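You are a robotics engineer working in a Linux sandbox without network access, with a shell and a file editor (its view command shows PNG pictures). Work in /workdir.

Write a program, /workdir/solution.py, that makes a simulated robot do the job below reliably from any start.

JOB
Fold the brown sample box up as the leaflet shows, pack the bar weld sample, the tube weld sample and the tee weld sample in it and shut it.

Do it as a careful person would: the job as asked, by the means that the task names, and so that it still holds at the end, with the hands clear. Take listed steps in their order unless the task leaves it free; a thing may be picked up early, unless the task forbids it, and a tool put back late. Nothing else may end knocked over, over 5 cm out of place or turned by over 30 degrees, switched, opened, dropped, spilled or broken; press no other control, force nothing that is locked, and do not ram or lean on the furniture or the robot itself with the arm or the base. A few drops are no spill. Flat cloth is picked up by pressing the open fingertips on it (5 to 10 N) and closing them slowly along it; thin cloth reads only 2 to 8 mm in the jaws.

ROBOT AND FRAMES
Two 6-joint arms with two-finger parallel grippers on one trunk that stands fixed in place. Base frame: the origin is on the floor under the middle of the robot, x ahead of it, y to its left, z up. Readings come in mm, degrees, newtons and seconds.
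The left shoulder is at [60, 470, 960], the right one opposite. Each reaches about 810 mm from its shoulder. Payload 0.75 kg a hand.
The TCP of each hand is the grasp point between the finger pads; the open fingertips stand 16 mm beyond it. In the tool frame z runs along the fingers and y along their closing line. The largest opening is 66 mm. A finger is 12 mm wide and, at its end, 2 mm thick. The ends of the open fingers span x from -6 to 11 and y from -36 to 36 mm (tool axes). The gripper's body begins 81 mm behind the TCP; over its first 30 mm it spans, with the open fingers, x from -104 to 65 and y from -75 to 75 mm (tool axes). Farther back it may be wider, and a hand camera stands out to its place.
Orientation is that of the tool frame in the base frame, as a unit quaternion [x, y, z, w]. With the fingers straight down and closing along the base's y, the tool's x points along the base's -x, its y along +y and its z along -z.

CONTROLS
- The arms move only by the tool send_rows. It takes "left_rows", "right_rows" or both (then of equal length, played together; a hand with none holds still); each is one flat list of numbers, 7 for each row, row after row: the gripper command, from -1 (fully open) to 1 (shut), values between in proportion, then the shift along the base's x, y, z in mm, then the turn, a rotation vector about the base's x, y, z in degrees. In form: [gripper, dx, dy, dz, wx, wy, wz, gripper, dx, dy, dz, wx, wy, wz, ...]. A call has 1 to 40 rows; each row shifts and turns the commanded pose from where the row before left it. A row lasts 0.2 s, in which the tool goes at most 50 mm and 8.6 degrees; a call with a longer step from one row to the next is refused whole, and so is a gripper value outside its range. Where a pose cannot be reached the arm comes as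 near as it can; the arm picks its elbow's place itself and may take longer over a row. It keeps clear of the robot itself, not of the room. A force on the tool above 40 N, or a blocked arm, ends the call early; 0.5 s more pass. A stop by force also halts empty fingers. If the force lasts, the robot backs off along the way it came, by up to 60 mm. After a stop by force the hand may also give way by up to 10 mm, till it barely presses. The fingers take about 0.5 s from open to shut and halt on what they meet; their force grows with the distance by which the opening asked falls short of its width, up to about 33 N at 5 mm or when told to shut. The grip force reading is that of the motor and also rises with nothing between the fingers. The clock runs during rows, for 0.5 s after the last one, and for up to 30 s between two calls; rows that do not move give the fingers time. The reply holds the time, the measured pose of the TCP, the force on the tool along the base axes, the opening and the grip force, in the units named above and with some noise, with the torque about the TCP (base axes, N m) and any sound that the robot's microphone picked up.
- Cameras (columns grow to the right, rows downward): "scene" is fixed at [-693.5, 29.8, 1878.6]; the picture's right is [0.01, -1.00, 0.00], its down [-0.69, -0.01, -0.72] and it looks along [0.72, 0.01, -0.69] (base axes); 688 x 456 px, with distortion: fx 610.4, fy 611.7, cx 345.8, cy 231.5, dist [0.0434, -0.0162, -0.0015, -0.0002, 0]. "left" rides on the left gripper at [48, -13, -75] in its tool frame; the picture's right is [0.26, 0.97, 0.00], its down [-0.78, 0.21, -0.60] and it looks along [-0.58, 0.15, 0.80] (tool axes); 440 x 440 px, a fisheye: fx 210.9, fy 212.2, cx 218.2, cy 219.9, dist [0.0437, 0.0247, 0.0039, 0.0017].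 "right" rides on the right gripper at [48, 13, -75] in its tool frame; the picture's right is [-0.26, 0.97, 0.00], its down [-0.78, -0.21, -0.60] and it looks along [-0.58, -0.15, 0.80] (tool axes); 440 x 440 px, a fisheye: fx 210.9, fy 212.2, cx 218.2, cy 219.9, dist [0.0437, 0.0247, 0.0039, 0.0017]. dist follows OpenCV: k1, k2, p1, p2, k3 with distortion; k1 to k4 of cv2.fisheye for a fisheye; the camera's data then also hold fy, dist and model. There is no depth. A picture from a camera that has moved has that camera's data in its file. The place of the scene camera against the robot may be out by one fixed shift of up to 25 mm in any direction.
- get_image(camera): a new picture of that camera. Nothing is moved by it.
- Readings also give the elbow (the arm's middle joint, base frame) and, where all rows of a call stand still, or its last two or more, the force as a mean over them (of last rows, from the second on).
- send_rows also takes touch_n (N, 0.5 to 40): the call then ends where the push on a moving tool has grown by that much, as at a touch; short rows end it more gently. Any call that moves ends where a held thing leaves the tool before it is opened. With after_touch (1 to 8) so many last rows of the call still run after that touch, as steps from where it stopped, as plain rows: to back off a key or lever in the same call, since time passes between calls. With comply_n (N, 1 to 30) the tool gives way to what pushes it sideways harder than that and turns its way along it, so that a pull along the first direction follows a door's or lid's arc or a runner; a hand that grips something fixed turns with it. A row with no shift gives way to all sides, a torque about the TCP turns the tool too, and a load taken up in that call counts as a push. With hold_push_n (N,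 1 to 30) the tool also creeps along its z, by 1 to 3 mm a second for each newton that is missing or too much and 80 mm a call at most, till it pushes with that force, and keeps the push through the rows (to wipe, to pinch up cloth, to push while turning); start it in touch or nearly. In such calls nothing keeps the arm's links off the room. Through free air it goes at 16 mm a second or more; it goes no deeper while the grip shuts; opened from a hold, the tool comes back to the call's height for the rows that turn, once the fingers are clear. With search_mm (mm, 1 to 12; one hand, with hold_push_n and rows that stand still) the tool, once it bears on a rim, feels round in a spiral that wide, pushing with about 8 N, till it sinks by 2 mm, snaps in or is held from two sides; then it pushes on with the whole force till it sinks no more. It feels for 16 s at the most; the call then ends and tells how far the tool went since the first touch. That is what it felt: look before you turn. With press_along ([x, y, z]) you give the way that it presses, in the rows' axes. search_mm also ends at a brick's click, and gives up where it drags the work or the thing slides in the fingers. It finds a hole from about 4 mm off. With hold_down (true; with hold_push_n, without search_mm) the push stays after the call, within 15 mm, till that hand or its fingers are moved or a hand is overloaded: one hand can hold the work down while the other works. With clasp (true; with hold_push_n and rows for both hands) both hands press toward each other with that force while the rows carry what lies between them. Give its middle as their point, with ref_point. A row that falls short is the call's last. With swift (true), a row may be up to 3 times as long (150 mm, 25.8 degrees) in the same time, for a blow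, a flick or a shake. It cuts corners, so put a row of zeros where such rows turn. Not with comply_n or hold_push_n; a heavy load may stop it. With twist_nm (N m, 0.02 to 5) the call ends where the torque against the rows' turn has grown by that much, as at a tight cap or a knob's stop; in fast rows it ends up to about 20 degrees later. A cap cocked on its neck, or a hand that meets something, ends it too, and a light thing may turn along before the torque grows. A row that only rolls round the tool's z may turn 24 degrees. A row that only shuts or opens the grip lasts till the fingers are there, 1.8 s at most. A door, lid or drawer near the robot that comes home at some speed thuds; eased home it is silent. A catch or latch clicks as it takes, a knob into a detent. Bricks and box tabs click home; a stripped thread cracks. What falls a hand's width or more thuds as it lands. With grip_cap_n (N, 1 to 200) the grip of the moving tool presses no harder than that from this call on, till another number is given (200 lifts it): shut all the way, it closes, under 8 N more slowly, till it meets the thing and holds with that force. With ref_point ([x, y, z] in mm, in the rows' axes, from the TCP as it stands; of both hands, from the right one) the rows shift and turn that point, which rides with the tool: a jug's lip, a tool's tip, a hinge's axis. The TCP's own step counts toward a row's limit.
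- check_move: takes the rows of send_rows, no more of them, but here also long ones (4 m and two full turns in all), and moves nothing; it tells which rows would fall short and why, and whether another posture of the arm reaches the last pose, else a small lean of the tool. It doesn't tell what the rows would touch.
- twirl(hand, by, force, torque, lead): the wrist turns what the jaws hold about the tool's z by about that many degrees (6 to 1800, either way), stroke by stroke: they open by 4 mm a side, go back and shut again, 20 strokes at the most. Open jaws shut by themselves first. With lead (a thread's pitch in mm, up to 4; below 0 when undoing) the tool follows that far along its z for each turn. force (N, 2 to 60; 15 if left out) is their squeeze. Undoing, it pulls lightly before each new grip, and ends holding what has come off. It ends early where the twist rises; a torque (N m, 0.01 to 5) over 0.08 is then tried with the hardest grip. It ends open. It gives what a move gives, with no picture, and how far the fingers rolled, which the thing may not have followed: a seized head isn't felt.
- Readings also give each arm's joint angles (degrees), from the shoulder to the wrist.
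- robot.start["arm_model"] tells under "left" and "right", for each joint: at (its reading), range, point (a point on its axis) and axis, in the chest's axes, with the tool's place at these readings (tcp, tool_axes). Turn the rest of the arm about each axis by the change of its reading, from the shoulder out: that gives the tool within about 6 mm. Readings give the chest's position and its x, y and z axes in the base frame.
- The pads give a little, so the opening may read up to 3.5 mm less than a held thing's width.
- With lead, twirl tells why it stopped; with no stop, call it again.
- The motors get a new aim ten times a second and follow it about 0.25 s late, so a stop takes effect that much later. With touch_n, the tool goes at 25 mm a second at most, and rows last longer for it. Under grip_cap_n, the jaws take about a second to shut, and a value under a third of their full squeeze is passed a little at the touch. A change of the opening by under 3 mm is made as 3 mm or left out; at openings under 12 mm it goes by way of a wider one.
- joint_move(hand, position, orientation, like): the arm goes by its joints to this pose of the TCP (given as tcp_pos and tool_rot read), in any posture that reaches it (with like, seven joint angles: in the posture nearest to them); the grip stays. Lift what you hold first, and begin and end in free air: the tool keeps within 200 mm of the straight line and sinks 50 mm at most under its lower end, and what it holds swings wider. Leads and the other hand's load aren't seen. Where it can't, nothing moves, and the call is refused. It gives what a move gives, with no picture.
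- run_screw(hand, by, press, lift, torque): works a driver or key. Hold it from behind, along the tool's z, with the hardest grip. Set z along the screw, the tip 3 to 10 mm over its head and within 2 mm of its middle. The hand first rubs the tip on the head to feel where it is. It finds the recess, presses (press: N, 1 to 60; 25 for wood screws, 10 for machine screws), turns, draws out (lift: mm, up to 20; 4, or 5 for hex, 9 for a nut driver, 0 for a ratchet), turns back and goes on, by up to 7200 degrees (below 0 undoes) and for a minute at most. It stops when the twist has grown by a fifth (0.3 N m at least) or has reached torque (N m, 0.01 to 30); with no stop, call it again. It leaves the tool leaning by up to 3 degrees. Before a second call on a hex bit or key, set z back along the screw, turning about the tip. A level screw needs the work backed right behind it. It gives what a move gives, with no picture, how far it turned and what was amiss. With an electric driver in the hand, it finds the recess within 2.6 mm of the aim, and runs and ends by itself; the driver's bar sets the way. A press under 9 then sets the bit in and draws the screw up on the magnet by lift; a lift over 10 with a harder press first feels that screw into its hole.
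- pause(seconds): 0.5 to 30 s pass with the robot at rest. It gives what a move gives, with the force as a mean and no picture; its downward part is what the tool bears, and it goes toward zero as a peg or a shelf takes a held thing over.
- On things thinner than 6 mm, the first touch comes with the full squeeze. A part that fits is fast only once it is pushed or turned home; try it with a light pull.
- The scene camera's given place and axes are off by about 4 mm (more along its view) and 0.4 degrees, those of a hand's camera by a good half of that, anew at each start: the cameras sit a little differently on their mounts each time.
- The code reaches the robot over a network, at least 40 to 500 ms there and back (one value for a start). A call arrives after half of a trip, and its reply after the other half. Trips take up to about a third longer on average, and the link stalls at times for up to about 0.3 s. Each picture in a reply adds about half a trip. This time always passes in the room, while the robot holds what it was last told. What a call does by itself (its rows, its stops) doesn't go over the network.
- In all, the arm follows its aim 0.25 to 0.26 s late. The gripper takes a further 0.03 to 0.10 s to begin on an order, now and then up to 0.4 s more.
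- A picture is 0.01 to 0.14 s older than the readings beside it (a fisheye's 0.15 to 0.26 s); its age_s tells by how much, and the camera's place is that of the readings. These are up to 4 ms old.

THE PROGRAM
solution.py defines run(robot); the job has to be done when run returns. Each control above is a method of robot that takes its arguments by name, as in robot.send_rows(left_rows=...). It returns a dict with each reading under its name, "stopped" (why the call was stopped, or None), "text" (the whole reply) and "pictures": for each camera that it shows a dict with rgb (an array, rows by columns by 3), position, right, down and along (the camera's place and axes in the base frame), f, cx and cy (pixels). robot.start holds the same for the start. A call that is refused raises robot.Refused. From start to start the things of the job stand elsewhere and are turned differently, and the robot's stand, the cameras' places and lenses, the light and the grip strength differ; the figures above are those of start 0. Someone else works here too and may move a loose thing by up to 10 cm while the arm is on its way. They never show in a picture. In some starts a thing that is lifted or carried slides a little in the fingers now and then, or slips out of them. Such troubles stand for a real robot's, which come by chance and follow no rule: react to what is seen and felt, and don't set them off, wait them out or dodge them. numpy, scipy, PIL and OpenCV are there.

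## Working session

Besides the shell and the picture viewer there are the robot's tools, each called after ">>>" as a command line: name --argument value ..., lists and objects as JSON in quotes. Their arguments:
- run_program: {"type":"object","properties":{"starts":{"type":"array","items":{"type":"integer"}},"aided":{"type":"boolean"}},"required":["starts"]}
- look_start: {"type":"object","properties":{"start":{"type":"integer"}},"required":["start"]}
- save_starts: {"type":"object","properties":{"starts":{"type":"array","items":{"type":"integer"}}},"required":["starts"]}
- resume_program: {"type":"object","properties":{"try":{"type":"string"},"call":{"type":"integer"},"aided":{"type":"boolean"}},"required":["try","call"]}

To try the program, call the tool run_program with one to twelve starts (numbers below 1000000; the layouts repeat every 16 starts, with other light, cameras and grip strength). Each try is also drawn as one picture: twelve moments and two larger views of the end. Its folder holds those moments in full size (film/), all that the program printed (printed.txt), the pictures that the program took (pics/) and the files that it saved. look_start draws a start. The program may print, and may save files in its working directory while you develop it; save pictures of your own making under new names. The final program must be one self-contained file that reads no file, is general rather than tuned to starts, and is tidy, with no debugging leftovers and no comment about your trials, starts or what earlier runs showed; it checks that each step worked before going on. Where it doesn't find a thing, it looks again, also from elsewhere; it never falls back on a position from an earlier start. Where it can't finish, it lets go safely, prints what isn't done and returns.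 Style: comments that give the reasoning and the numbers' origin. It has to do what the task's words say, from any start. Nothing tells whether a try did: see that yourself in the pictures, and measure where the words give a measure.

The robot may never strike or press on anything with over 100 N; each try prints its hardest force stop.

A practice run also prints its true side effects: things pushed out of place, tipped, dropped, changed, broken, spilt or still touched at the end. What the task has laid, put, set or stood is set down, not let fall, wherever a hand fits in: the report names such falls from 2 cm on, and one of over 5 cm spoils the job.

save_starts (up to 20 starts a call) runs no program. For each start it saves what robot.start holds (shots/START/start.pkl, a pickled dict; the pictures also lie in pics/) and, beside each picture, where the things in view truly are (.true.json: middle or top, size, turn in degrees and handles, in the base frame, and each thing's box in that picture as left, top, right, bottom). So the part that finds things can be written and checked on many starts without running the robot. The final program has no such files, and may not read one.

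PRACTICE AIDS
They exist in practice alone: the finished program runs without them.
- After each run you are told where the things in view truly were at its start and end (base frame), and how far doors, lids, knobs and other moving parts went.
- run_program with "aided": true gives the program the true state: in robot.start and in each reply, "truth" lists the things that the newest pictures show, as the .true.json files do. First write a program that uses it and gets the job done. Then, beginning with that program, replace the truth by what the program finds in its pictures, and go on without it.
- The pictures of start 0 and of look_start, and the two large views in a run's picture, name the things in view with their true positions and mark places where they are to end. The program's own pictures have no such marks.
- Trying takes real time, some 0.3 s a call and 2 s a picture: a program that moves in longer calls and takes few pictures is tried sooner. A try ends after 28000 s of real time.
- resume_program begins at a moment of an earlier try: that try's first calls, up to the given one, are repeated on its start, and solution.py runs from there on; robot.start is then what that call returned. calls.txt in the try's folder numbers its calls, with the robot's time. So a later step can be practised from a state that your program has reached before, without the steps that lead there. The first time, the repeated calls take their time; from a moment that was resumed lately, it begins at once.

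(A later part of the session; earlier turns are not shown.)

```bash
cd /workdir; cat src/7_steps*
```

```text
# ------------------------------------------------------------- hands on card

FLOOR_X, FLOOR_Y = PANEL["floor"].outline[0]


def across(u, z, lean=0, gap=0, finger=0, push=(0, 0), opening=None):
    """A pose with the jaws across a crease: u inward from it, z up, the body leaning inward.

    (u, z) is the inner fingertip's place for finger 1, the outer one's for -1
    and else their middle, with the tips gap apart; opening is what the jaws
    are told, where that differs.
    """
    tool = tool_axes(vec(0, -sin(lean), -cos(lean)), vec(0, -cos(lean), sin(lean)))
    return Pose(vec(0, u, z) + tool[:, 1] * finger * gap / 2, tool,
                gap if opening is None else opening, vec(0, *push))


def backed(pose, distance):
    return lifted(pose, -pose.tool[:, 2] * distance)


def crease_frame(name, along=0):
    """Origin and heading of the frame of across() for a crease that lies on the bench."""
    panel = PANEL[name]
    heading = atan2(panel.outward[0], -panel.outward[1])
    return panel.hinge * (1, 1, 0) + turn(Z, heading) @ X * along, heading


def on_panel(radius, angle, outside=0, hinge=(0, CARD / 2)):
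    """(u, z) of a point on a panel folded up by an angle, or some mm outside it."""
    return hinge + radius * vec(-cos(angle), sin(angle)) - outside * vec(sin(angle), cos(angle))


class Hand:
    """An arm at work in the frame of a way."""

    def __init__(self, job, way):
        self.job, self.way, self.arm = job, way, job.arms[way.side]

    def world(self, pose, place=None):
        x, y, yaw = self.job.tracker.place() if place is None else place
        return moved(self.way.in_box(pose), vec(x, y, self.job.tracker.height() + self.arm.rise), turn(Z, yaw))

    def play(self, *poses, **options):
        self.arm.play(*map(self.world, poses), **options)

    def come(self, hover, pose, check=True):
        """Go to a pose by way of another, from which the box is looked at once more."""
        self.job.travel(self.arm, self.world(hover), rest=2 * check)
        if check:
            self.job.confirm(self.arm)
        self.play(pose, pace=18)
        self.arm.trim()

    def feel_height(self):
        """The hand is pressed down on the flat card, so what it is off its aim is an error in height."""
        self.arm.rise = np.clip(self.arm.rise + self.arm.error()[2], -4, 4)

    def follow(self):
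        """The hand has taken the box along to where it now is; move the frame there too."""
        self.job.tracker.mean[ORIGIN][:2] += self.arm.error()[:2]

    def grip(self, pose, what):
        self.play(pose._replace(gap=0), least=3)
        self.check_grip(what)

    def check_grip(self, what):
        # Card reads about 2 mm between the pads, empty jaws 0.
        if not 0.8 < self.arm.opening() < 7:
            raise Setback(f"the jaws did not get the {what}")

    def let_go(self, gap, distance):
        pose = self.arm.aimed()._replace(gap=gap, push=NO_FORCE)
        self.arm.play(pose, least=3, cap=FULL_GRIP)
        self.arm.play(backed(pose, distance))

    def hold_down(self, pose, force):
        self.come(lifted(pose, 70 * Z), lifted(pose, 8 * Z))
        self.play(pose._replace(push=-force * Z), least=3)


def wall_grip(angle, gap=26):
    return across(*on_panel(24, angle), angle - 90, gap)


def box_grips(angles):
    """Ways to move the box, and whether they can turn it: by a side wall once one stands."""
    walls = [name for name in ("left side", "right side") if angles[name] > 60]
    if walls:
        return [way for name in walls for along in (-45, 0, 45)
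                for way in ways([wall_grip(angles[name])], *crease_frame(name, along))], True
    return [way for y in (0, 205) for heading in (0, 90)
            for way in ways([across(0, CARD, gap=OPEN)], vec(0, y, 0), heading)], False


def carry(hand, path):
    pose = hand.way.keys[0]
    hand.come(backed(pose, 55), pose)
    hand.grip(pose, "side wall")
    hand.job.tracker.may_have_moved()
    hand.arm.play(*(hand.world(pose._replace(gap=0), place) for place in path), rest=1)
    hand.job.tracker.mean[PLACE] = path[-1]
    hand.let_go(20, 55)


def drag(hand, path):
    """Slide the flat blank under the open fingertips; pads hold on card better than the bench does."""
    pose, press = hand.way.keys[0], 12
    hand.come(lifted(pose, 80 * Z), lifted(pose, 4 * Z))
    hand.play(pose._replace(push=-press * Z), least=3)
    hand.job.tracker.may_have_moved()
    poses = [hand.world(pose, place) for place in path]
    tips = [hand.arm.aimed().tip] + [p.tip for p in poses]
    hand.arm.play(*(p._replace(push=press * (0.35 * unit(p.tip - before) - Z))
                    for p, before in zip(poses, tips)), rest=1)
    hand.job.tracker.mean[PLACE] = path[-1]
    hand.arm.play(lifted(poses[-1], 3 * Z), least=2)
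    hand.arm.play(lifted(poses[-1], 60 * Z))


# ---------------------------------------------------------------- the steps

def spring_back(peak):
    """The angle that a crease keeps after some seconds at a peak angle, as measured."""
    return 0.66 * peak - 8.4


class Step:
    """A part of the job.  The job calls act() and looks, until done() or out of patience."""

    patience = 4

    def __init__(self, job, title):
        self.job, self.title, self.tries = job, title, 0

    def angle(self, name):
        return self.job.tracker.angles()[name]

    def close(self):
        """Called once the step has been seen to be done."""


class Raise(Step):
    """Lift a panel that lies on the bench, with one hand.

    The inner fingertip pins the card just inside the crease, the outer one
    closes on the panel's edge, and the hand rolls about the inner tip.
    """

    patience = 10

    def __init__(self, job, name, span, goal):
        super().__init__(job, f"fold up the {name}")
        self.name, self.span, self.goal = name, span, goal
        # The outer tip is to be on the bench and the inner one, with most of the load, on the card.
        self.level = -atan2(0.8 * CARD, span + 12)
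        keys = [self.pin(4, lean, span + 4, up=up) for lean, up in ((-3, 90), (-3, 0), (25, 0), (48, 0))]
        self.pinching = alone(way for along in (0, -25, 25) for way in ways(keys, *crease_frame(name, along)))

    @staticmethod
    def pin(u, lean, gap, opening=None, press=0, up=0):
        # Pushing inward by half of what the bench's friction holds takes load off the pinning tip.
        return across(u, CARD + up + 2 * max(0, sin(lean)), lean, gap, 1, (press / 3, -press), opening)

    def pinch(self, top, least_gap=None):
        hand, = self.job.arrange(self.pinching)
        arm, start = hand.arm, self.angle(self.name)
        flat, span = start < 6, self.span * cos(start) + CARD * sin(start)
        wide, least_gap = min(OPEN, span + 12), least_gap or span - 14

        def both_down(u, push=(0, 0), opening=None, up=0):
            return across(u, CARD / 2 + up, self.level, wide, 0, push, opening)

        hand.come(both_down(-span / 2, up=95), both_down(-span / 2, up=5))
        self.job.tracker.expect(nudged=[panel.name for panel in PANELS if self.name in lineage(panel.name)])
        hand.play(both_down(-span / 2, (0, -12)), least=3)
        hand.feel_height()
        # The outer tip tends to stay put on the bench, so closing draws the hand outward.
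        # The pinning tip slides if the squeeze is much over half the press.
        middle = -span / 2 - 2.5
        hand.play(both_down(-span / 2, (0, -18)), both_down(middle, (6, -18), span - 8),
                  least=3, cap=10 if flat else 14)
        hand.follow()
        pivot, closed, lean = middle + (arm.opening() + PAD_GIVE) / 2, arm.opening(), self.level

        def roll(last, press):
            gap, first = arm.opening() + PAD_GIVE, -arm.push[2]
            hand.play(*(self.pin(pivot, lean + (last - lean) * t, gap, least_gap, first + (press - first) * t)
                        for t in steps((last - lean) / 5.5)))
            return last

        if flat and closed < span - 5:
            self.level += 0.9  # the inner tip was not down on the card
        else:
            lean = roll(20, 18)
            if flat and arm.opening() < span - 9:
                self.level += -0.8 if closed > span + 3 else 0.6  # a tip has slipped: the outer one, or the inner
            else:
                lean = roll(top, 12)
                self.job.tracker.expect({self.name: spring_back(min(90, start + top + 4))})
                self.job.link.wait(4)
        # A leaning tip that is pressed into the crease sticks there; unloaded and set upright it comes free.
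        hand.play(self.pin(pivot, lean, arm.opening() + PAD_GIVE, least_gap, 2), least=2)
        hand.play(self.pin(pivot, lean, min(OPEN, arm.opening() + 12), up=1), least=3, cap=FULL_GRIP)
        upright = self.pin(pivot, min(lean, 6), OPEN)
        hand.play(upright._replace(push=-4 * Z), backed(upright, 8), backed(upright, 80))


class Fold(Raise):
    """Fold a panel until it stays about upright: raise it, take it by its faces and overbend it."""

    DEPTH = 14     # of the grip; the rest of the panel must clear the jaws when bent over
    STEEPEST = 42  # lean at which the hand's body still clears the far wall

    def __init__(self, job, name, goal=80, peak=148, width=None):
        super().__init__(job, name, WIDTH[name], goal)
        self.width, self.peak, self.bends = width or WIDTH[name], peak, 0
        self.graspable = 17  # from this angle on the outer finger fits under the edge
        keys = [backed(self.entry(20), 45), self.entry(20), self.held(95),
                self.held(min(peak, 90 + self.STEEPEST))]
        self.bending = alone(way for along in (0, -25, 25) for way in ways(keys, *crease_frame(name, along)))

    def entry(self, angle):
        first = max(angle, 60)
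        u, z = on_panel(-self.DEPTH, first, (angle - first) / 20, on_panel(self.width, angle))
        return across(u, max(z, 7.5), first - 90, 26)

    def held(self, angle):
        # Past the steepest lean the panel turns on between the jaws and pries them apart.
        askew = max(0, angle - 90 - self.STEEPEST)
        # Pressing down keeps the box from sliding away under the crease's spring.
        return across(*on_panel(self.width - self.DEPTH, angle, -self.DEPTH * sin(askew) / 2), angle - 90 - askew,
                      push=(0, -np.interp(angle, (70, 110, 150), (0, 9, 11))))

    def done(self):
        return self.angle(self.name) >= self.goal - (8 if self.bends >= 3 else 0)

    def needs(self):
        return [self.pinching, self.bending][int(self.angle(self.name) >= self.graspable):]

    def act(self):
        if self.angle(self.name) < self.graspable:
            self.pinch(48)
        else:
            self.overbend(self.peak + 5 * bool(self.bends))

    def overbend(self, peak):
        hand, = self.job.arrange(self.bending)
        start, last = self.angle(self.name), min(peak, 90 + self.STEEPEST)
        entry, first = self.entry(start), max(start, 60)
        hand.come(backed(entry, 45), entry)
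        self.job.tracker.expect({self.name: spring_back(peak) - 5},
                                nudged=[panel.name for panel in PANELS if panel.parent == self.name])
        self.graspable = min(start + 10, 55)  # should this grip miss, raise the panel further first
        hand.play(entry._replace(gap=0), least=3)
        hand.play(self.held(first), least=1 + (first - start) / 10)
        hand.check_grip(self.name)
        self.bends += 1
        hand.play(*(self.held(first + (last - first) * t) for t in steps(10)))
        if peak > last:
            hand.play(*(self.held(last + (peak - last) * t) for t in steps(5)), cap=8)
        self.job.link.wait(5)
        hand.play(*(self.held(angle)._replace(push=NO_FORCE)
                    for angle in np.linspace(peak, spring_back(peak), 11)[1:]))
        hand.let_go(20, 45)


class RaiseFront(Raise):
    """Raise the front wall; bent past upright it would wedge the sides apart."""

    def __init__(self, job):
        super().__init__(job, "front wall", WIDTH["front wall"] + WIDTH["wall top"] + CARD / 2, 38)

    def done(self):
        return self.angle(self.name) >= self.goal

    def needs(self):
        return [self.pinching]

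    def act(self):
        # With the jaws stopping at 19 mm, these leans bring the wall to 90 at most.
        self.pinch(48 if self.angle(self.name) < 30 else 30, least_gap=19)


class TurnEar(Step):
    """Turn an ear in by its top edge, while the other hand holds the box down."""

    PEAK = 148

    def __init__(self, job, side, end):
        self.wall, self.name = f"{side} side", f"{side} {end} ear"
        self.sign = vec(1 if side == "right" else -1, 1 if end == "back" else -1, 1)
        self.corner = vec(FLOOR_X, abs(PANEL[self.name].hinge[1]), CARD / 2) * self.sign
        super().__init__(job, f"turn in the {self.name}")
        keys = [backed(self.pose(85, -10, 26), 50)] + [self.pose(85, angle) for angle in (-10, 40, 95, self.PEAK)]
        holds = [way for x, y, heading in ((-62, -162, 0), (62, -162, 0), (0, 245, 180))
                 for swing, lean in ((0, 0), (0, -42), (-55, -42), (55, -42))
                 for way in ways([across(0, CARD, lean)], vec(x, y, 0), heading + swing)]
        self.need = together(ways(keys), holds)

    def pose(self, wall, angle, gap=0):
        up, out = vec(self.sign[0] * cos(wall), 0, sin(wall)), Y * self.sign[1]
        swing = turn(up * self.sign.prod(), angle)
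        return Pose(self.corner + 25 * up + swing @ out * 36, swing @ tool_axes(-up, np.cross(up, out)), gap)

    def done(self):
        return self.angle(self.name) >= 70

    def needs(self):
        return [self.need]

    def act(self):
        hand, holder = self.job.arrange(self.need)
        holder.hold_down(holder.way.keys[0], 20)
        wall, start = self.angle(self.wall), self.angle(self.name)
        entry = self.pose(wall, start, 30)
        hand.come(backed(entry, 50), entry)
        self.job.tracker.expect({self.name: spring_back(self.PEAK) - 4})
        hand.grip(entry, self.name)
        hand.play(*(self.pose(wall, start + (self.PEAK - start) * t) for t in steps((self.PEAK - start) / 6)))
        self.job.link.wait(4)
        hand.play(*(self.pose(wall, angle) for angle in np.linspace(self.PEAK, 88, 11)[1:]))
        hand.let_go(16, 50)
        holder.play(lifted(holder.way.keys[0], 70 * Z))


class Latch(Step):
    """Roll the inner wall over the ears and press its tabs into the slots.

    The pusher stands the front wall up with its lower finger and lays the
    inner wall over with the upper one.  The other hand, which has held the box
    till then, pinches both walls together.  The narrow wall top folds last and
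    only under some 30 N from above; then the tabs drop in as the pinch eases.
    """

    LEAN = -65  # lays the lower finger's sloping back level
    LATCHED = {"front wall": 89, "wall top": 86, "inner wall": 94}
    SPRUNG = {"front wall": 52, "wall top": 30, "inner wall": 87}
    HOLD = across(96, CARD, 24)
< truncated lines 341-348 >
...[backed(self.pushing(*on_panel(28, 45, 9)), 50), *pushing], *crease_frame("front wall", -50 * sign)),
            ways([self.hold(sign), self.OVER, self.PINCH], *crease_frame("front wall", 62 * sign)))]

    def hold(self, sign):
        return lifted(self.HOLD, -42 * sign * X)

    def pushing(self, u, z, gap=OPEN, push=(0, 0)):
        return across(u, z, self.LEAN, gap, -1, push)

    @staticmethod
    def top(z, force=0):
        return across(22, z, -60, push=(force / 4, -force))

    def done(self):
        return self.angle("front wall") > 78 and self.angle("wall top") + self.angle("inner wall") > 160

    def close(self):
        self.job.tracker.lock(self.LATCHED | {f"{side} {part}": 89.5 for side in SIDES for part in ("side", "front ear")})

    def needs(self):
        return [self.need]

    def act(self):
        pusher, pincher = self.job.arrange(self.need)
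        hold, start = self.hold(np.sign(pincher.way.origin[0])), self.angle("front wall")
        pincher.hold_down(hold, 18)
        entry = self.pushing(*on_panel(28, start, 9))
        pusher.come(backed(entry, 50), entry, check=False)
        self.job.tracker.expect(self.LATCHED, self.SPRUNG, {name: self.angle(name) for name in self.SPRUNG},
                                nudged=("left side", "right side"))
        pusher.play(*(self.pushing(*on_panel(27.5, angle, 4), push=(3, 0))
                      for angle in start + (90 - start) * steps(6)), rest=2)
        pusher.play(self.pushing(-3, 28, 29, (3, -2)), least=6)
        pusher.play(self.pushing(-3, 28, 29, (2, -14)), least=3, rest=2)

        pincher.play(lifted(hold, 70 * Z), self.OVER)
        pincher.arm.trim()
        pincher.play(across(13, 22, 0, 31), across(8, 16.5, 3, 21, push=(0, -6)), pace=4, least=5)
        pincher.play(self.PINCH, least=4)
        pusher.play(self.pushing(-3, 26, 29, (3, -14)), least=3, rest=4)
        if not 7 < pincher.arm.opening() < 17:
            raise Setback("the walls did not come together")

        clear = self.pushing(-6, 30, 44)
        pusher.play(clear, least=3)
        pusher.play(backed(clear, 30), backed(self.top(68), 45))
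        pusher.play(self.top(66), pace=15)
        pusher.arm.trim(1.5)
        self.press_home(pusher, pincher)
        pusher.play(self.top(62), backed(self.top(75), 50))
        pincher.let_go(34, 65)

    def press_home(self, pusher, pincher):
        clicks = self.job.link.clicks
        pusher.play(self.top(56), least=2)
        # A light pinch that is pushed down slides on the front wall and drags the inner one along.
        for squeeze, drag_down in ((8, 10), (12, 16), (15, 21)):
            pinch = self.PINCH._replace(push=-drag_down * Z)
            pincher.play(pinch, least=3, cap=squeeze)
            for force in (15, 25, 30, 33):
                if force > -pusher.arm.push[2] and pusher.arm.force() < 33:  # the robot stops at 40 N
                    pusher.play(self.top(53, force), least=3, firm=True, rest=1)
            self.job.link.wait(6)
            pincher.play(pinch._replace(gap=16), least=3, rest=2, cap=FULL_GRIP)
            if self.job.link.clicks > clicks:
                break


class BendBack(Step):
    """Crease the back wall by tipping the finished tray over it, the lid lying on the bench."""

    PEAK = 92

    def __init__(self, job):
        super().__init__(job, "fold up the back wall")
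        swept = Shape(dict.fromkeys(HINGES, 0) | {"back wall": 20}).cloud()[FACE_POINTS[:, 1] > FLOOR_Y]
        self.need = alone(way for x in (-FLOOR_X, FLOOR_X) for way in ways(
            [backed(self.pose(0, 24), 60)] + [self.pose(angle) for angle in (0, 45, self.PEAK)],
            vec(x, FLOOR_Y, 0), cloud=swept))

    @staticmethod
    def pose(angle, gap=0, press=0):
        # The hand starts leaning back by half the swing, and so ends leaning forward by as much.
        swing = turn(-X, angle)
        return Pose(CARD / 2 * Z + swing @ vec(0, -56.5, 18.5), swing @ turn(X, 42) @ tool_axes(-Z, X),
                    gap, -press * Z)

    def done(self):
        return self.angle("back wall") > 25

    def needs(self):
        return [self.need]

    def act(self):
        hand, = self.job.arrange(self.need)
        entry = self.pose(0, 24)
        hand.come(backed(entry, 60), entry)
        hand.grip(entry, "side wall")
        self.job.tracker.expect({"back wall": 38}, {"back wall": 10}, nudged=["lid"])
        hand.play(*(self.pose(self.PEAK * t, press=3) for t in steps(18)))
        self.job.link.wait(5)
        hand.play(*(self.pose(self.PEAK * (1 - t)) for t in steps(16)))
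        hand.let_go(18, 60)


class Shut(Step):
    """Push the lid over from behind while the other hand holds the front wall.

    The outer finger does the pushing; near the end the inner one draws the flap
    in, so that it passes behind the front wall.  The wings follow their slope.
    """

    SHUT = {"back wall": 87, "lid": 92}
    RADIUS = 125  # of the push on the lid: the open jaws then just span to the flap

    def __init__(self, job):
        super().__init__(job, "shut the lid")
        self.start = 38
        keys = [backed(self.pose(38, outside=12), 70)] + [self.pose(angle) for angle in (38, 75, 100, 135, 156)]
        keys.append(self.pose(180, lean=-10))
        self.need = [(pusher, holder) for sign in (1, -1)
                     for pusher in ways(keys, *crease_frame("back wall", -45 * sign))
                     for holder in ways([backed(self.holding(72), 45), self.holding(51)],
                                        *crease_frame("front wall", -55 * sign))
                     if pusher.side != holder.side]

    @staticmethod
    def holding(z, force=0):
        return across(14, z, -60, push=(0, -force))

    def pose(self, angle, gap=OPEN, lean=None, outside=CARD / 2, press=0):
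        """The push on the lid when it is at an angle to the bench; the back wall rises first."""
        if lean is None:
            lean = np.interp(angle, (38, 75, 100, 135), (-35, -15, 0, 25))
        hinge = on_panel(WIDTH["back wall"], min(90, self.start + max(0, angle - self.lid_angle())))
        # A finger that leans over the lid meets its far edge before its tip does.
        outside += max(0, (WIDTH["lid"] - self.RADIUS) * sin(90 + lean - angle))
        return across(*on_panel(self.RADIUS, angle, outside, hinge), lean, gap, -1, (0, -press))

    def lid_angle(self):
        return self.start + max(0, self.angle("lid"))

    def done(self):
        return self.angle("back wall") + self.angle("lid") > 174

    def needs(self):
        return [self.need]

    def act(self):
        hand, holder = self.job.arrange(self.need)
        self.start = self.angle("back wall")
        first = self.lid_angle()
        entry = self.pose(first, outside=12)
        swing = [self.pose(first + (142 - first) * t) for t in steps((142 - first) / 4.5) if first < 142]
        tuck = [self.pose(152), self.pose(156, 36), self.pose(162, 31), self.pose(170, 28),
                self.pose(171, 40, 12), self.pose(173, 60, 0)]
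        press = self.pose(180, lean=-10, press=12)
        if swing:
            holder.come(backed(self.holding(72), 45), self.holding(64), check=False)
            holder.play(self.holding(51, 15), least=4, firm=True)
        hand.come(backed(entry, 70), entry, check=False)
        self.job.tracker.expect(self.SHUT, {"back wall": 88, "lid": 70}, {"back wall": 50, "lid": 54},
                                {"back wall": 50, "lid": 20})
        if swing:
            hand.play(*swing)
            holder.play(self.holding(57), backed(self.holding(72), 70))
            self.job.park(holder.arm)
        hand.play(*tuck[4 * (first > 160):], pace=4, least=4)
        hand.play(press, pace=3, rest=3)
        self.job.link.wait(4)
        hand.play(lifted(press, 10 * Z), lifted(press, 80 * Z), least=3)
        self.job.link.wait(8)  # a lid that is not held by its flap creeps open meanwhile


class Pack(Step):
    """Set the samples down side by side in the tray, their long sides along its sides."""

    COUNT = 3
    SLOTS = (0, -48, 48)  # leave a finger's room beside the widest sample, 36 mm
    TIP_HEIGHT = 7        # above the tee's flange, and well down the flat bar's side
    SPREAD = 54
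    patience = 14

    def __init__(self, job):
        super().__init__(job, "pack the three weld samples")
        self.packed = []  # where they lie along the tray's x

    def done(self):
        return len(self.packed) >= self.COUNT

    def grasps(self, sample):
        """(cost, side, pitch, pose) of the grasps in reach, best first.

        The hand leans to reach farther: along the sample (pitch), a little across
        it, or askew; the closing jaws turn the sample into line.
        """
        job = self.job
        trials = np.array(list(itertools.product(
            (0, 180), (0, -12, 12, -24, 24, -36, 36), (0, -10, 10, -20, 20), (0, -15, 15, -30, 30, -42, 42))))
        half, skew, roll, pitch = trials.T
        tools = turn(Z, sample.heading + half + skew) @ turn(X, roll) @ turn(Y, pitch) @ tool_axes(-Z, Y)
        heights = np.maximum(self.TIP_HEIGHT, 2 + abs(tools[:, 2, :2]) @ (6, self.SPREAD / 2))
        tips = np.c_[np.tile(sample.centre, (len(tools), 1)), job.tracker.height() + heights]
        balls = hand_balls(tips, tools, self.SPREAD)
        everything = job.bench.samples
        job.bench.set_samples([other for other in everything if other is not sample])
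        room = np.minimum(job.bench.room(balls, HAND_RADII), cloud_room(balls, HAND_RADII, job.tracker.shape().cloud()))
        job.bench.set_samples(everything)
        found = []
        for side in SIDES:
            margin = joint_margin(inverse(side, tips, tools))
            cost = abs(trials) @ (0, 0.35, 0.5, 0.1) - np.minimum(margin, 20) - np.minimum(room, 5)
            found += [(cost[k], side, pitch[k], Pose(tips[k], tools[k], self.SPREAD))
                      for k in np.flatnonzero((margin > job.caution) & (room > -15))]
        return sorted(found, key=lambda grasp: grasp[0])

    def settings(self, side, pitch):
        """Ways to set down a sample taken at a pitch; up to 15 degrees of that it can right itself."""
        cloud, found = Shape(self.job.tracker.angles() | Latch.LATCHED).cloud(), []
        free = sorted(self.SLOTS, key=lambda x: -min([abs(x - other) for other in self.packed] + [40]))
        for x, heading, less in itertools.product(free[:self.COUNT - len(self.packed)], (90, -90), (0, 15)):
            lean = np.sign(pitch) * max(0, abs(pitch) - less)
            pose = Pose(vec(0, 0, CARD + self.TIP_HEIGHT), turn(Y, lean) @ tool_axes(-Z, Y), 34)
            way = Way(side, 1, [pose, lifted(pose, 65 * Z)], x * X, heading)
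            if abs(lean) <= 30 and cloud_room(way.balls, way.radii, cloud) > -8:
                found.append((way,))
        return found

    def choices(self, sample):
        """For each hand and pitch that will do, the best grasp and the options to set down."""
        best = {}
        for grasp in self.grasps(sample):
            best.setdefault(grasp[1:3], grasp)
        least = min((grasp[0] for grasp in best.values()), default=0)
        return [(grasp, self.settings(*key)) for key, grasp in best.items() if grasp[0] < least + 20]

    def need(self, sample):
        return [option for _, options in self.choices(sample) for option in options]

    def needs(self):
        return [need for need in map(self.need, self.job.bench.samples) if need]

    def plan(self, sample):
        """The grasp and the way to set down that do best together, where the box now lies."""
        pairs = [(grasp[0] - min(margin, 20), grasp, option[0]) for grasp, options in self.choices(sample) if options
                 for margin, option in zip(self.job.margins(options), options) if margin >= self.job.caution - 3]
        if not pairs:
            raise Setback("no hand can bring the sample to the tray")
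        _, (_, side, _, pose), way = min(pairs, key=lambda pair: pair[0])
        return self.job.arms[side], pose, way

    def nearest(self, samples, point, within):
        near = [sample for sample in samples if norm(sample.centre - point) < within]
        if not near:
            raise Setback("the sample is not where it was seen")
        return min(near, key=lambda sample: norm(sample.centre - point))

    def act(self):
        job = self.job
        if not self.needs():
            job.search(self.needs)
            self.count_in_tray()
            return
        sample = max((s for s in job.bench.samples if self.need(s)), key=lambda s: job.margins(self.need(s)).max())
        job.arrange(self.need(sample), park=False)
        arm, pose, way = self.plan(self.nearest(job.bench.samples, sample.centre, 130))
        job.make_room(arm.side)
        # From 170 mm back the camera sees the whole sample past the fingertips.
        job.travel(arm, backed(pose, 170), rest=2)
        sample = self.nearest(job.bench.spot_samples(job.picture(arm)), pose.tip[:2], 20)
        picker, pose, way = self.plan(sample)
        if picker is arm:
            self.fetch(arm, pose, Hand(job, way))

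    def fetch(self, arm, pose, hand):
        job = self.job
        job.travel(arm, backed(pose, 50))
        arm.play(backed(pose, 25))
        arm.trim(1.5)
        held = pose._replace(tip=np.r_[pose.tip[:2], job.tracker.height() + self.TIP_HEIGHT], gap=0)
        arm.play(pose, pace=12)
        arm.play(held, least=4)
        self.check_load(arm)
        job.bench.set_samples([s for s in job.bench.samples if norm(s.centre - pose.tip[:2]) > 20])
        setting, above = (key._replace(gap=0) for key in hand.way.keys)
        try:
            arm.play(lifted(held, 68 * Z))
            self.check_load(arm)
            job.travel(arm, hand.world(above), lowest=60)
            self.check_load(arm)
            hand.play(lifted(setting, 14 * Z), pace=15)
            arm.trim(1.5)
        except Setback:
            if arm.opening() > 1.5:
                job.travel(arm, lifted(held, 68 * Z), lowest=60)
                self.set_down(arm, held)
            raise
        self.check_load(arm)
        self.set_down(arm, hand.world(setting))
        self.packed.append(hand.way.origin[0])
        job.tracker.may_have_moved()

    @staticmethod
    def check_load(arm):
        if arm.opening() < 1.5:  # the thinnest part, the tee's web, reads over 3
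            raise Setback("the sample is not in the jaws")

    @staticmethod
    def set_down(arm, pose):
        arm.play(pose._replace(push=-2 * Z), pace=5, rest=1)
        free = pose._replace(gap=max(arm.opening() + 11, 16))
        arm.play(free, least=3)
        arm.play(lifted(free, 75 * Z))

    def count_in_tray(self):
        """Note samples that have come to lie in the tray otherwise than by being set there."""
        for x in self.job.samples_in_tray():
            if all(abs(x - other) > 18 for other in self.packed):
                self.packed.append(x)
```

```bash
cd /workdir; cat src/8_job*
```

```text
# ------------------------------------------------------------------ the job

DOWN = tool_axes(-Z, Y)
OTHER = dict(zip(SIDES, SIDES[::-1]))
HIGH = 1060          # fingertips at this height pass over the leaflet's stand
LOOK_DISTANCE = 320  # from here a hand's camera takes in the whole blank


def overhead(side, x, y, lean=0):
    """A pose high over the bench, given for the left hand and mirrored for the right."""
    tip = vec(x, y if side == "left" else -y, HIGH)
    out = unit((tip - SHOULDER[side]) * (1, 1, 0))
    return Pose(tip, turn(np.cross(out, Z), lean) @ DOWN)


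# Between them these views, from both hands, cover the bench as far as the arms reach.
SURVEY = ((330, 80, 0), (440, 330, 25), (330, 400, 0))


class Job:
    """Runs the steps in their order, and does the looking and travelling for them."""

    def __init__(self, robot):
        self.link, self.tracker, self.bench = Link(robot), Tracker(), None
        self.arms = {side: Arm(self.link, side) for side in SIDES}
        self.mounts = {}
        for side, arm in self.arms.items():
            (tcp, tool), (eye, axes) = arm.reading(), camera_pose(robot.start["pictures"][side])
            self.mounts[side] = (eye - tcp) @ tool - TIP, tool.T @ axes
        self.busy = "left"  # the hand that last worked at the box
        self.caution = 0    # mm of margin asked for on top, after a move has fallen short
        self.steps = [
            Fold(self, "left side"), Fold(self, "right side"),
            *(TurnEar(self, side, end) for end in ("back", "front") for side in SIDES),
            # The inner wall must not droop onto the ears while the front wall rises.
            Fold(self, "inner wall", goal=66, peak=142, width=46.5), RaiseFront(self), Latch(self),
            # The wings must stand steep enough to pass inside the sides.  The flap is left
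            # to spring outward, for its rubbing on the inner wall is what keeps the lid shut.
            *(Fold(self, f"{side} wing", goal=78, peak=141) for side in SIDES),
            Fold(self, "flap", goal=52, peak=114),
            BendBack(self), Pack(self), Shut(self)]

    # Moving

    def hand_room(self, arm, tips, tools):
        """Clearance of a hand, in each of some poses, from everything known."""
        balls, other = hand_balls(tips, tools, OPEN), self.arms[OTHER[arm.side]].aimed()
        apart = norm(balls[:, :, None] - hand_balls(other.tip, other.tool, other.gap)) - HAND_RADII
        room = (apart.min(2) - HAND_RADII).min(1) - HAND_GAP
        if self.bench:
            above = (balls[..., 2] - HAND_RADII).min(1) - self.tracker.height()
            room = np.min([room, above, self.bench.room(balls, HAND_RADII),
                           cloud_room(balls, HAND_RADII, self.tracker.shape().cloud())], 0)
        return room

    def travel(self, arm, pose, rest=0, lowest=0):
        """Go to a pose by the joints: directly if that is clear, else over the top."""
        arm.regain_command()
        arm.bias, arm.push = np.zeros(6), NO_FORCE

        def raised(end, height):
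            tip = np.maximum(end.tip, (-np.inf, -np.inf, self.tracker.height() + height))
            return nearest_joints(arm.side, tip, end.tool)

        def clearance(route):
            marks = [forward(arm.side, a + (b - a) * t) for a, b in zip([arm.aim] + route, route)
                     for t in steps(abs(b - a).max() / 6)]
            tips, tools = (np.array([mark[k] for mark in marks]) for k in (0, 1))
            sag = tips[:, 2].min() - self.tracker.height() - lowest
            return min(self.hand_room(arm, tips, tools).min(), 20 if sag >= 0 else sag)

        goal = raised(pose, 0)
        routes = [[goal]] + [[raised(arm.aimed(), height), raised(pose, height), goal]
                             for height in (90, 140, 220, HIGH - BENCH_HEIGHT)]
        route = max(enumerate(routes), key=lambda item: clearance(item[1]) - 2 * item[0])[1]
        arm.gap, start = pose.gap, arm.aim
        try:
            arm.send(arm.sweep(route), rest, cap=FULL_GRIP)
        except Setback:
            arm.send(arm.sweep([(arm.aim + start) / 2]))  # back the way it came, out of the tight spot
            raise

    def park(self, arm):
        pose = overhead(arm.side, 300, 520)
        if norm(arm.aimed().tip - pose.tip) > 10:
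            self.travel(arm, pose)

    def make_room(self, *sides):
        self.busy = sides[0]
        if len(sides) == 1:
            self.park(self.arms[OTHER[sides[0]]])

    def withdraw(self):
        """Let go and back off from wherever the hands are, the one on top first."""
        for arm in sorted(self.arms.values(), key=lambda arm: -arm.aimed().tip[2]):
            pose = arm.aimed()
            if pose.tip[2] < self.tracker.height() + 200:
                arm.gap, arm.push = min(OPEN, arm.opening() + 18), NO_FORCE
                route = [nearest_joints(arm.side, backed(pose, 30).tip + up * Z, pose.tool) for up in (5, 80)]
                try:
                    arm.send([arm.order(arm.aim)], rest=2, cap=FULL_GRIP)
                    arm.send(arm.sweep(route))
                except Setback as setback:
                    print(f"While backing off: {setback}.")

    # Looking

    def picture(self, arm):
        picture = self.link.robot.get_image(camera=arm.side)["pictures"][arm.side]
        return self.tracker.corrected(View(arm.side, picture, self.mounts[arm.side], arm.opening()))

    def adopt_offsets(self):
        for side, arm in self.arms.items():
            arm.offsets = self.tracker.mean[ERRORS[side]][:6].copy()

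    def view_of(self, arm, unlike=()):
        """A picture that takes in most of the box from above, unlike those from some joint angles."""
        cloud = self.tracker.shape().cloud()
        focus = cloud.mean(0)
        out = unit((focus - SHOULDER[arm.side]) * (1, 1, 0))
        tilt, bearing, spin, ahead = np.array([
            (*slant, spin, ahead) for spin in range(0, 360, 30) for ahead in (0, 60)
            for slant in ((0, 0), (15, 0), (30, 0), (25, 70), (25, -70), (45, 0), (45, 35), (45, -35))], float).T
        tools = turn(Z, bearing) @ turn(np.cross(out, Z), tilt) @ DOWN @ turn(Z, spin)
        tips = focus - tools @ (LOOK_DISTANCE * Z + self.mounts[arm.side][0]) + tools[..., 0] * ahead[:, None]
        q = inverse(arm.side, tips, tools)
        merit = 600 * in_sight(cloud, tips, tools, self.mounts[arm.side], OPEN).mean(1)
        if len(unlike):
            merit += norm((q[:, None] - np.array(unlike)) * (3, 3, 2, 1.5, 2, 0.7)).min(1) - tilt
        else:
            merit -= abs(q - arm.aim).max(1) / 2 + 4 * tilt
        merit += 50 * np.minimum(0, np.minimum(joint_margin(q) - 5, self.hand_room(arm, tips, tools) - 25))
        self.travel(arm, Pose(tips[merit.argmax()], tools[merit.argmax()]), rest=2)
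        return self.picture(arm)

    def glance(self, arm, unlike, reaches):
        """Take a view and update the tracker from it; return it if that has worked."""
        try:
            view = self.view_of(arm, unlike)
        except Setback as setback:
            print(f"On the way to a viewpoint: {setback}.")
            return None
        if not any(self.tracker.observe(view, reach) for reach in reaches):
            return None
        self.adopt_offsets()
        self.bench.spot_samples(view)
        return view

    def look(self):
        """Find the box again and measure its creases; look from elsewhere till that works."""
        self.tracker.may_have_moved()
        arm, tried = self.arms[self.busy], []
        for attempt in range(6):
            if attempt == 3:  # perhaps other creases have changed than were meant to
                self.tracker.outcomes = [{name: angle for name, angle in self.tracker.angles().items()
                                          if angle > 10 and name not in self.tracker.locked}]
            view = self.glance(arm, tried, (55, 150))
            if view:
                return view
            tried.append(arm.aim)
            self.park(self.arms[OTHER[arm.side]])
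        raise GiveUp("the box is not to be recognised")

    def confirm(self, arm):
        """From close by, put the box's place right; someone may even have moved it."""
        if not self.tracker.confirm(self.picture(arm)):
            raise Setback("the box is not where it was seen")
        self.adopt_offsets()

    def overviews(self):
        for arm in self.arms.values():
            self.make_room(arm.side)
            for spot in SURVEY:
                self.travel(arm, overhead(arm.side, *spot), rest=2)
                yield self.picture(arm)

    def survey(self):
        """Find the blank, calibrate both arms on it, and map the bench."""
        for arm in self.arms.values():
            arm.regain_command()
            pose = arm.aimed()
            arm.send(arm.sweep([nearest_joints(arm.side, np.maximum(pose.tip, (-np.inf, -np.inf, HIGH)), pose.tool)]))
        for _ in range(3):
            views, self.tracker = list(self.overviews()), Tracker()
            if self.tracker.find_blank(views):
                break
        else:
            raise GiveUp("the flat box was not found")
        self.adopt_offsets()
        self.bench = Bench(self.tracker, views)
        for arm in self.arms[self.busy], self.arms[OTHER[self.busy]]:
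            self.make_room(arm.side)
            taken = [view.joints for view in views if view.side == arm.side]
            for _ in range(4):
                views.append(self.glance(arm, taken, (30,)) or self.look())
                taken.append(arm.aim)
        self.bench = Bench(self.tracker, views)

    def search(self, found):
        """Look the bench over for samples until found() is true."""
        for view in self.overviews():
            self.bench.spot_samples(view)
            if found():
                break

    def samples_in_tray(self):
        """The x, in the box frame, of each sample that shows in the tray."""
        self.make_room(self.busy)
        view, (x, y, yaw) = self.look(), self.tracker.place()
        grid = bench_grid(2, self.tracker.height() + CARD, 130, vec(x, y), vec(x, y))
        inside = (abs((grid - (x, y, 0)) @ turn(Z, yaw))[..., :2] < (FLOOR_X, FLOOR_Y)).all(-1)
        return [(blob.centre - (x, y)) @ (cos(yaw), sin(yaw)) for blob in grey_blobs(view, grid, inside)]

    # Running the steps

    def margins(self, need):
        return ease(need, self.bench, self.tracker.place()[None])[:, 0]

    def arrange(self, need, park=True):
        """Slide the box, if need be, to where an option can be done; return that option's hands."""
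        for _ in range(6):
            margins = self.margins(need)
            if margins.max() >= self.caution:
                # Options are listed by preference; an equally safe earlier one wins.
                option = need[np.minimum(margins, self.caution + 15).argmax()]
                if park:
                    self.make_room(*(way.side for way in option))
                return [Hand(self, way) for way in option]
            grips, can_turn = box_grips(self.tracker.angles())
            planner = Planner(self.bench, grips, can_turn)
            later = [other for step in self.steps if not step.done() for other in step.needs()]
            goal = planner.target([need] + later, self.caution + 3)
            if goal is None:
                self.caution -= 6
                if self.caution < -12:
                    break
                continue
            grip, path = planner.first_leg(goal)
            self.make_room(grip.side)
            (carry if can_turn else drag)(Hand(self, grip), path)
            self.look()
        raise Setback("the box could not be brought within reach")

    def finish_step(self, step):
        self.caution = 0
        while not step.done():
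            if step.tries == step.patience:
                raise GiveUp(f"it did not work in {step.tries} tries")
            step.tries += 1
            try:
                step.act()
                self.look()
            except Setback as setback:
                print(f"To {step.title}: {setback}; looking again.")
                self.caution = max(self.caution, 0) + 12 * ("short" in str(setback))
                self.withdraw()
                self.look()
        step.close()

    def run(self):
        try:
            self.survey()
            while self.steps:
                self.finish_step(self.steps[0])
                self.steps.pop(0)
            print("The box is folded, packed and shut.")
        except (Setback, GiveUp) as trouble:
            print(f"Stopped: {trouble}. Not done: {'; '.join(step.title for step in self.steps)}.")
            self.withdraw()
        for arm in self.arms.values():
            try:
                self.park(arm)
            except Setback as setback:
                print(f"The {arm.side} hand is not parked: {setback}.")


def run(robot):
    Job(robot).run()
```

```bash
cd /workdir; cat src/4_vision*; sed -n 338,350p src/7_steps.py
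```

```text
# ------------------------------------------------------------------ seeing

HUE_STEP = 0.37  # in log(red / blue) the card lies this far above grey, and the bench below


def pick_up(image, spots):
    """Values of an image at a 2-D array of pixel positions; 0 outside it."""
    if not spots.size:
        return np.zeros(spots.shape[:-1], np.float32)
    return cv2.remap(image, np.ascontiguousarray(spots, np.float32), None, cv2.INTER_LINEAR)


def twist(axis, through):
    """Spin and velocity of space per degree of a turn about an axis."""
    spin = np.radians(axis)
    return np.r_[spin, np.cross(through, spin)]


def camera_pose(picture):
    return vec(*picture["position"]), np.column_stack([picture[k] for k in ("right", "down", "along")])


def in_sight(points, tip, tool, mount, gap):
    """True where a hand's camera sees points past or between its own fingers."""
    eye, axes = mount
    sight = unit((points - tip[..., None, :]) @ tool - eye)
    past = sight @ unit(vec(-eye[2], 0, eye[0])) > 0.08
    # A line of sight has left the fingers at their tips, or 30 mm behind their middle.
    length = 1 / np.maximum(np.maximum(-sight[..., 0] / (eye[0] + 30), -sight[..., 2] / eye[2]), 1e-6)
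    between = abs(eye[1] + sight[..., 1] * length) < gap / 2 - 3
    return (past | between) & (sight @ axes[:, 2] > cos(55)) & (sight[..., 2] > cos(68))


class View:
    """A hand camera's picture, sorted by hue, and the pose it was taken from."""

    def __init__(self, side, picture, mount, gap=OPEN):
        self.side, self.mount, self.gap, self.dist = side, mount, gap, picture["dist"]
        self.focal, self.centre = vec(picture["f"], picture["fy"]), vec(picture["cx"], picture["cy"])
        eye, axes = camera_pose(picture)
        tool = axes @ mount[1].T
        self.joints = inverse(side, eye - tool @ mount[0], tool)
        self.correct(np.zeros(12))

        image = cv2.GaussianBlur(picture["rgb"].astype(np.float32), (0, 0), 0.7)
        self.grey, self.warmth = image.mean(2), image[..., 0] - image[..., 2]
        hue = np.log((image[..., 0] + 8) / (image[..., 2] + 8))
        # Take out the camera's colour cast: roughly by the dark grey fingers, then by card and bench.
        hue -= np.median(np.append(hue[250:][abs(self.grey[250:] - 47) < 27], 0))
        for _ in range(3):
            off = (hue - HUE_STEP * np.sign(hue))[self.grey > 50]
            hue -= np.median(np.append(off[abs(off) < 0.15], 0))
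        # kind is 1 on card, -1 on the blue bench, and 0 on what is grey or too dark to tell.
        self.kind = np.sign(hue) * (abs(hue) > HUE_STEP / 2) * (self.grey > 28)
        self.bench_grey = np.median(np.append(self.grey[self.kind < 0], 110))

    def correct(self, errors):
        """Apply the arm's six joint offsets and the six errors of the camera's mount."""
        self.tip, self.tool, axes, places = forward(self.side, self.joints + errors[:6])
        self.eye = self.tip + self.tool @ (self.mount[0] + errors[6:9])
        self.axes = self.tool @ turn_by(errors[9:]) @ self.mount[1]
        self.twists = np.array([twist(*joint) for joint in zip(axes, places)]
                               + [np.r_[0, 0, 0, axis] for axis in self.tool.T]
                               + [twist(axis, self.eye) for axis in self.tool.T])

    def project(self, points):
        ray = (points - self.eye.astype(points.dtype)) @ self.axes.astype(points.dtype)
        off_axis = norm(ray[..., :2]) + 1e-6
        angle = np.arctan2(off_axis, ray[..., 2])
        k1, k2, k3, k4 = map(float, self.dist)
        square = angle * angle
        scale = angle * (1 + square * (k1 + square * (k2 + square * (k3 + square * k4)))) / off_axis
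        return ray[..., :2] * scale[..., None] * self.focal.astype(ray.dtype) + self.centre.astype(ray.dtype)

    def shows(self, points):
        return in_sight(points, self.tip, self.tool, self.mount, self.gap)

    def across(self, outline):
        """Pixels of outline points, the outward normals there, and pixels per mm along them."""
        spots = self.project(outline.points)
        slope = np.stack([self.project(outline.points + step) - spots for step in np.eye(3)], -1)
        normal = unit(np.einsum("nij,nj->ni", slope, outline.along))[:, ::-1] * (1, -1)
        normal *= np.sign(np.einsum("ni,nij,nj->n", normal, slope, outline.away))[:, None]
        return spots, normal, np.einsum("ni,nij->nj", normal, slope)

    def find_edges(self, spots, normal, reach):
        """Pixels along each normal to the nearest step from card to bench, and if there is one."""
        ticks = np.arange(-reach - 3, reach + 3.1, 0.5)
        line = spots[:, None] + ticks[:, None] * normal[:, None]
        warmth, kind = pick_up(self.warmth, line), pick_up(self.kind, line)
        fall = warmth[:, 4:-8] - warmth[:, 8:-4]
        valid = (kind[:, 1:-11] > 0.5) & (kind[:, 11:-1] < -0.5)
        best = (fall * valid / (1 + abs(ticks[6:-6]) / reach / 4)).argmax(1)
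        rows, inner = np.arange(len(best)), best.clip(1, fall.shape[1] - 2)
        a, b, c = (fall[rows, inner + k] for k in (-1, 0, 1))
        between = np.clip((c - a) / np.maximum(2 * (2 * b - a - c), 1e-6), -1, 1)
        return ticks[inner + 6] + 0.5 * between, valid[rows, best] & (b > 8)

    def judge(self, shape):
        """Counts of outline points borne out and belied, and a score for inner edges."""
        outline = shape.outline(self.eye)
        step = outline.away * 0.012 * norm(outline.points - self.eye)[:, None]
        spots = self.project(np.stack([outline.points - step, outline.points + step]))
        (inside, outside), grey = pick_up(self.kind, spots), pick_up(self.grey, spots) + 10
        known = (abs(inside) > 0.5) & (abs(outside) > 0.5)
        fits = (inside > 0.5) & (np.where(outline.on_bench, -outside, outside) > 0.5)
        # Card in front of card shows only by its shading; 15 % counts as a clear step.
        shading = np.minimum(abs(np.log(grey[0] / grey[1])) / 0.15, 1) - 0.35
        return ((fits & outline.on_bench).sum(), (known & ~fits).sum(),
                0.7 * shading[fits & ~outline.on_bench].sum())

    def score(self, shape):
        hits, misses, shading = self.judge(shape)
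        return hits - misses + shading


# The tracker's state: per arm six joint offsets and six mount errors, then the
# box's x, y, z (the bench top) and yaw, then the crease angles.
ERRORS = {"left": slice(0, 12), "right": slice(12, 24)}
ORIGIN, YAW, ANGLES = slice(24, 27), 27, slice(28, None)
PLACE = [24, 25, YAW]
SLOT = {name: 28 + index for index, name in enumerate(HINGES)}
BENCH_HEIGHT = 740  # a work bench's; only the first guess

# Spreads to begin with, from the stated 2 to 6 degrees at the hand and 2 mm at the mount.
ARM_SPREAD = vec(1.2, 1, 1, 2, 2, 2, 2, 2, 2, 0.3, 0.3, 0.3)
# What differs from picture to picture: the camera's pose, and a bias of all edges in pixels.
JITTER = vec(0.4, 0.4, 0.4, 0.1, 0.1, 0.1, 0.3)


def shape_of(state):
    return Shape(dict(zip(HINGES, state[ANGLES])), state[ORIGIN], state[YAW])


class Tracker:
    """A Kalman filter for the box and the arms' errors, fed with the card's outline."""

    def __init__(self):
        self.mean = np.zeros(28 + len(HINGES))
        self.mean[ORIGIN][2] = BENCH_HEIGHT
        self.cov = np.diag(np.r_[ARM_SPREAD, ARM_SPREAD, 50, 50, 6, 15, [0.3] * len(HINGES)] ** 2)
        self.outcomes = [{}]  # ways the last action may have left the creases
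        self.locked = {}      # creases that can no longer move

    def shape(self):
        return shape_of(self.mean)

    def angles(self):
        return dict(zip(HINGES, self.mean[ANGLES]))

    def place(self):
        return self.mean[PLACE]

    def height(self):
        return self.mean[ORIGIN][2]

    def corrected(self, view):
        view.correct(self.mean[ERRORS[view.side]])
        return view

    def may_have_moved(self, by=30):
        self.cov[PLACE, PLACE] += (vec(1, 1, 0.3) * by) ** 2

    def expect(self, *outcomes, nudged=()):
        """Note that the box was handled; the first outcome is the intended one."""
        self.may_have_moved()
        self.outcomes = list(outcomes) or self.outcomes
        for name, slot in SLOT.items():
            self.mean[slot] = self.outcomes[0].get(name, self.mean[slot])
            if name not in self.locked and (name in nudged or abs(self.mean[slot]) > 3):
                self.cov[slot, slot] += (3 if name in nudged else 0.8) ** 2

    def lock(self, angles):
        self.locked, slots = angles, [SLOT[name] for name in angles]
        self.mean[slots] = list(angles.values())
        self.cov[slots], self.cov[:, slots] = 0, 0
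        self.cov[slots, slots] = 0.3 ** 2

    def slide(self, view, state, reach):
        """Shift and turn the box on a grid till its outline lies between card and bench."""
        outline = shape_of(state).outline(view.eye)
        points, away = outline.points[outline.on_bench][::2], outline.away[outline.on_bench][::2]
        pitch = max(6, reach / 10)
        pairs = np.r_[points - away * pitch, points + away * pitch]
        weights = np.repeat([1, -1], len(points))
        kind = cv2.GaussianBlur(view.kind, (0, 0), pitch / 3)
        # Turning about the middle of the view keeps turn and shift apart.
        pivot = view.eye + view.tool[:, 2] * (state[ORIGIN][2] - view.eye[2]) / view.tool[2, 2]
        ticks = pitch * np.arange(-round(reach / pitch), round(reach / pitch) + 1)
        shifts = np.array([(x, y, 0) for x in ticks for y in ticks], np.float32)
        trials = []
        for angle in ticks[abs(ticks) <= reach / 2] / 2:
            turned = ((pairs - pivot) @ turn(Z, angle).T + pivot).astype(np.float32)
            score = pick_up(kind, view.project(turned + shifts[:, None])) @ weights
            score -= (norm(shifts) + 4 * abs(angle)) * 2 / reach
            trials.append((score.max(), angle, score.argmax()))
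        _, angle, best = max(trials)
        state = state.copy()
        state[ORIGIN] = turn(Z, angle) @ (state[ORIGIN] - pivot) + pivot + shifts[best]
        state[YAW] += angle
        return state

    def swing(self, view, state, name):
        """Try one crease at all angles, in steps of 3 mm at its far edge, and keep the best."""
        lever = {"back wall": 240, "lid": 190, "front wall": 90}.get(name, 55)
        angles = np.arange(0, 125, np.degrees(3 / lever))
        angles = angles[abs(angles - state[SLOT[name]]) < 9000 / lever]
        trial, scores = state.copy(), []
        for angle in angles:
            trial[SLOT[name]] = angle
            scores.append(view.score(shape_of(trial)) - abs(angle - state[SLOT[name]]) / 15)
        return angles[np.argmax(scores)]

    def refine(self, view, guess, mean, cov, reaches):
        """Robust Gauss-Newton fit to the edges found within each reach, in pixels."""
        n, errors = len(mean), ERRORS[view.side]
        certainty = np.diag(np.r_[np.zeros(n), JITTER ** -2])
        certainty[:n, :n] = np.linalg.inv(cov)
        prior, state = np.r_[mean, np.zeros(7)], np.r_[guess, np.zeros(7)]
        for reach in reaches:
            view.correct(state[errors] + np.r_[np.zeros(6), state[n:n + 6]])
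            shape = shape_of(state[:n])
            outline = shape.outline(view.eye)
            spots, normal, gain = view.across(outline)
            offset, found = view.find_edges(spots, normal, reach)
            offset, found = offset - state[-1], found & outline.on_bench
            # Every unknown moves the edge points by a twist, so one product gives the slopes.
            lever = np.c_[np.cross(outline.points, gain), gain]
            hinges = np.array([twist(axes @ np.cross(panel.outward, Z), axes @ panel.hinge + shift)
                               for panel, axes, shift in zip(PANELS, shape.axes, shape.shifts)][1:])
            slopes = np.zeros((len(offset), n + 7))
            slopes[:, errors] = -lever @ view.twists.T
            slopes[:, ORIGIN], slopes[:, YAW] = gain, lever @ twist(Z, state[ORIGIN])
            slopes[:, 28:n] = lever @ hinges.T * MOVED_BY[outline.owners]
            slopes[:, n:-1], slopes[:, -1] = slopes[:, errors][:, 6:], 1
            step = np.zeros(n + 7)
            for scale in (reach / 2, reach / 3, reach / 4, reach / 4):
                weighted = slopes.T * found / (1 + ((offset - slopes @ step) / scale) ** 2)
                total = certainty + weighted @ slopes
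                step = np.linalg.solve(total, certainty @ (prior - state) + weighted @ offset)
            state += step
        return state[:n], np.linalg.inv(total)[:n, :n]

    def fit(self, view, outcome, reach):
        """State and spread that explain a view, starting from one outcome."""
        mean, cov = self.mean.copy(), self.cov.copy()
        slots = [SLOT[name] for name in outcome]
        mean[slots] = list(outcome.values())
        cov[slots], cov[:, slots] = 0, 0
        cov[slots, slots] = 15 ** 2
        state = self.slide(self.corrected(view), mean, reach)
        state = self.refine(view, state, mean, cov, (10, 7, 4))[0]
        state[slots] = mean[slots]
        for name in list(outcome) * min(2, len(outcome)):
            state[SLOT[name]] = mean[SLOT[name]] = self.swing(view, state, name)
        cov[slots, slots] = 4 ** 2
        state, spread = self.refine(view, state, mean, cov, (5, 3, 2.5))
        surprise = (state - mean) @ np.linalg.solve(cov, state - mean)
        return view.score(shape_of(state)), view.judge(shape_of(state)), surprise, state, spread

    def observe(self, view, reach=55):
        """Update from a view; False, and no change, if the model does not explain it."""
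        fits = [self.fit(view, outcome, reach) for outcome in self.outcomes]
        _, (hits, misses, _), surprise, state, spread = max(fits, key=lambda fit: fit[0])
        good = hits >= 30 and misses <= 0.2 * hits and surprise < 80
        if good:
            self.mean, self.cov, self.outcomes = state, spread, [{}]
        self.corrected(view)
        return good

    def confirm(self, view):
        """A small update from a close view; False if it plainly shows something else."""
        self.may_have_moved(2)
        state, spread = self.refine(view, self.mean, self.mean, self.cov, (8, 5, 3))
        hits, misses, _ = view.judge(shape_of(state))
        if hits >= 15 and misses <= 0.3 * hits:
            self.mean, self.cov = state, spread
        return misses <= 8 + 0.5 * hits

    def find_blank(self, views):
        """Match the flat outline to the views that show most card, and start from the best."""
        cell, half = 8, 45
        grid = bench_grid(cell, self.height(), margin=360)
        plans = [pick_up(view.kind, view.project(grid)) for view in views]
        flat = np.mgrid[-half:half + 1, -half:half + 1].transpose(1, 2, 0) * cell
        trials = []
        for index in np.argsort([-(plan > 0.5).sum() for plan in plans])[:3]:
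            matches = []
            for yaw in range(-180, 180, 8):
                spot = np.clip(flat @ turn(Z, yaw)[:2, :2] - CHART_ORIGIN, 0, (319, 539)).astype(int)
                card = CHART[spot[..., 1], spot[..., 0]] >= 0
                template = 2.0 * card - ndimage.maximum_filter(card, 7)
                match = cv2.matchTemplate(plans[index], template.astype(np.float32), cv2.TM_CCORR)
                i, j = np.unravel_index(match.argmax(), match.shape)
                matches.append((match[i, j], *grid[i + half, j + half, :2], yaw))
            # The blank is nearly alike at both ends, so the other way round is tried too.
            best = max(matches)
            for match in (best, max(m for m in matches if abs(wrap(m[3] - best[3])) > 90)):
                self.mean[PLACE] = match[1:]
                trials.append((self.fit(views[index], {}, 40)[0], index, match[1:]))
        _, index, self.mean[PLACE] = max(trials)
        return self.observe(views[index], 40) and views[index]

    LATCHED = {"front wall": 89, "wall top": 86, "inner wall": 94}
    SPRUNG = {"front wall": 52, "wall top": 30, "inner wall": 87}
    HOLD = across(96, CARD, 24)
    OVER = across(13, 66, 0, 50)
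    PINCH = across(6.5, 14.6, 6, push=(0, -4))

    def __init__(self, job):
        super().__init__(job, "roll the inner wall over and latch it")
        pushing = [self.pushing(-3, 28, 29), self.top(53)]
        self.need = [option for sign in (1, -1) for option in together(
            ways([backed(self.pushing(*on_panel(28, 45, 9)), 50), *pushing], *crease_frame("front wall", -50 * sign)),
            ways([self.hold(sign), self.OVER, self.PINCH], *crease_frame("front wall", 62 * sign)))]
```

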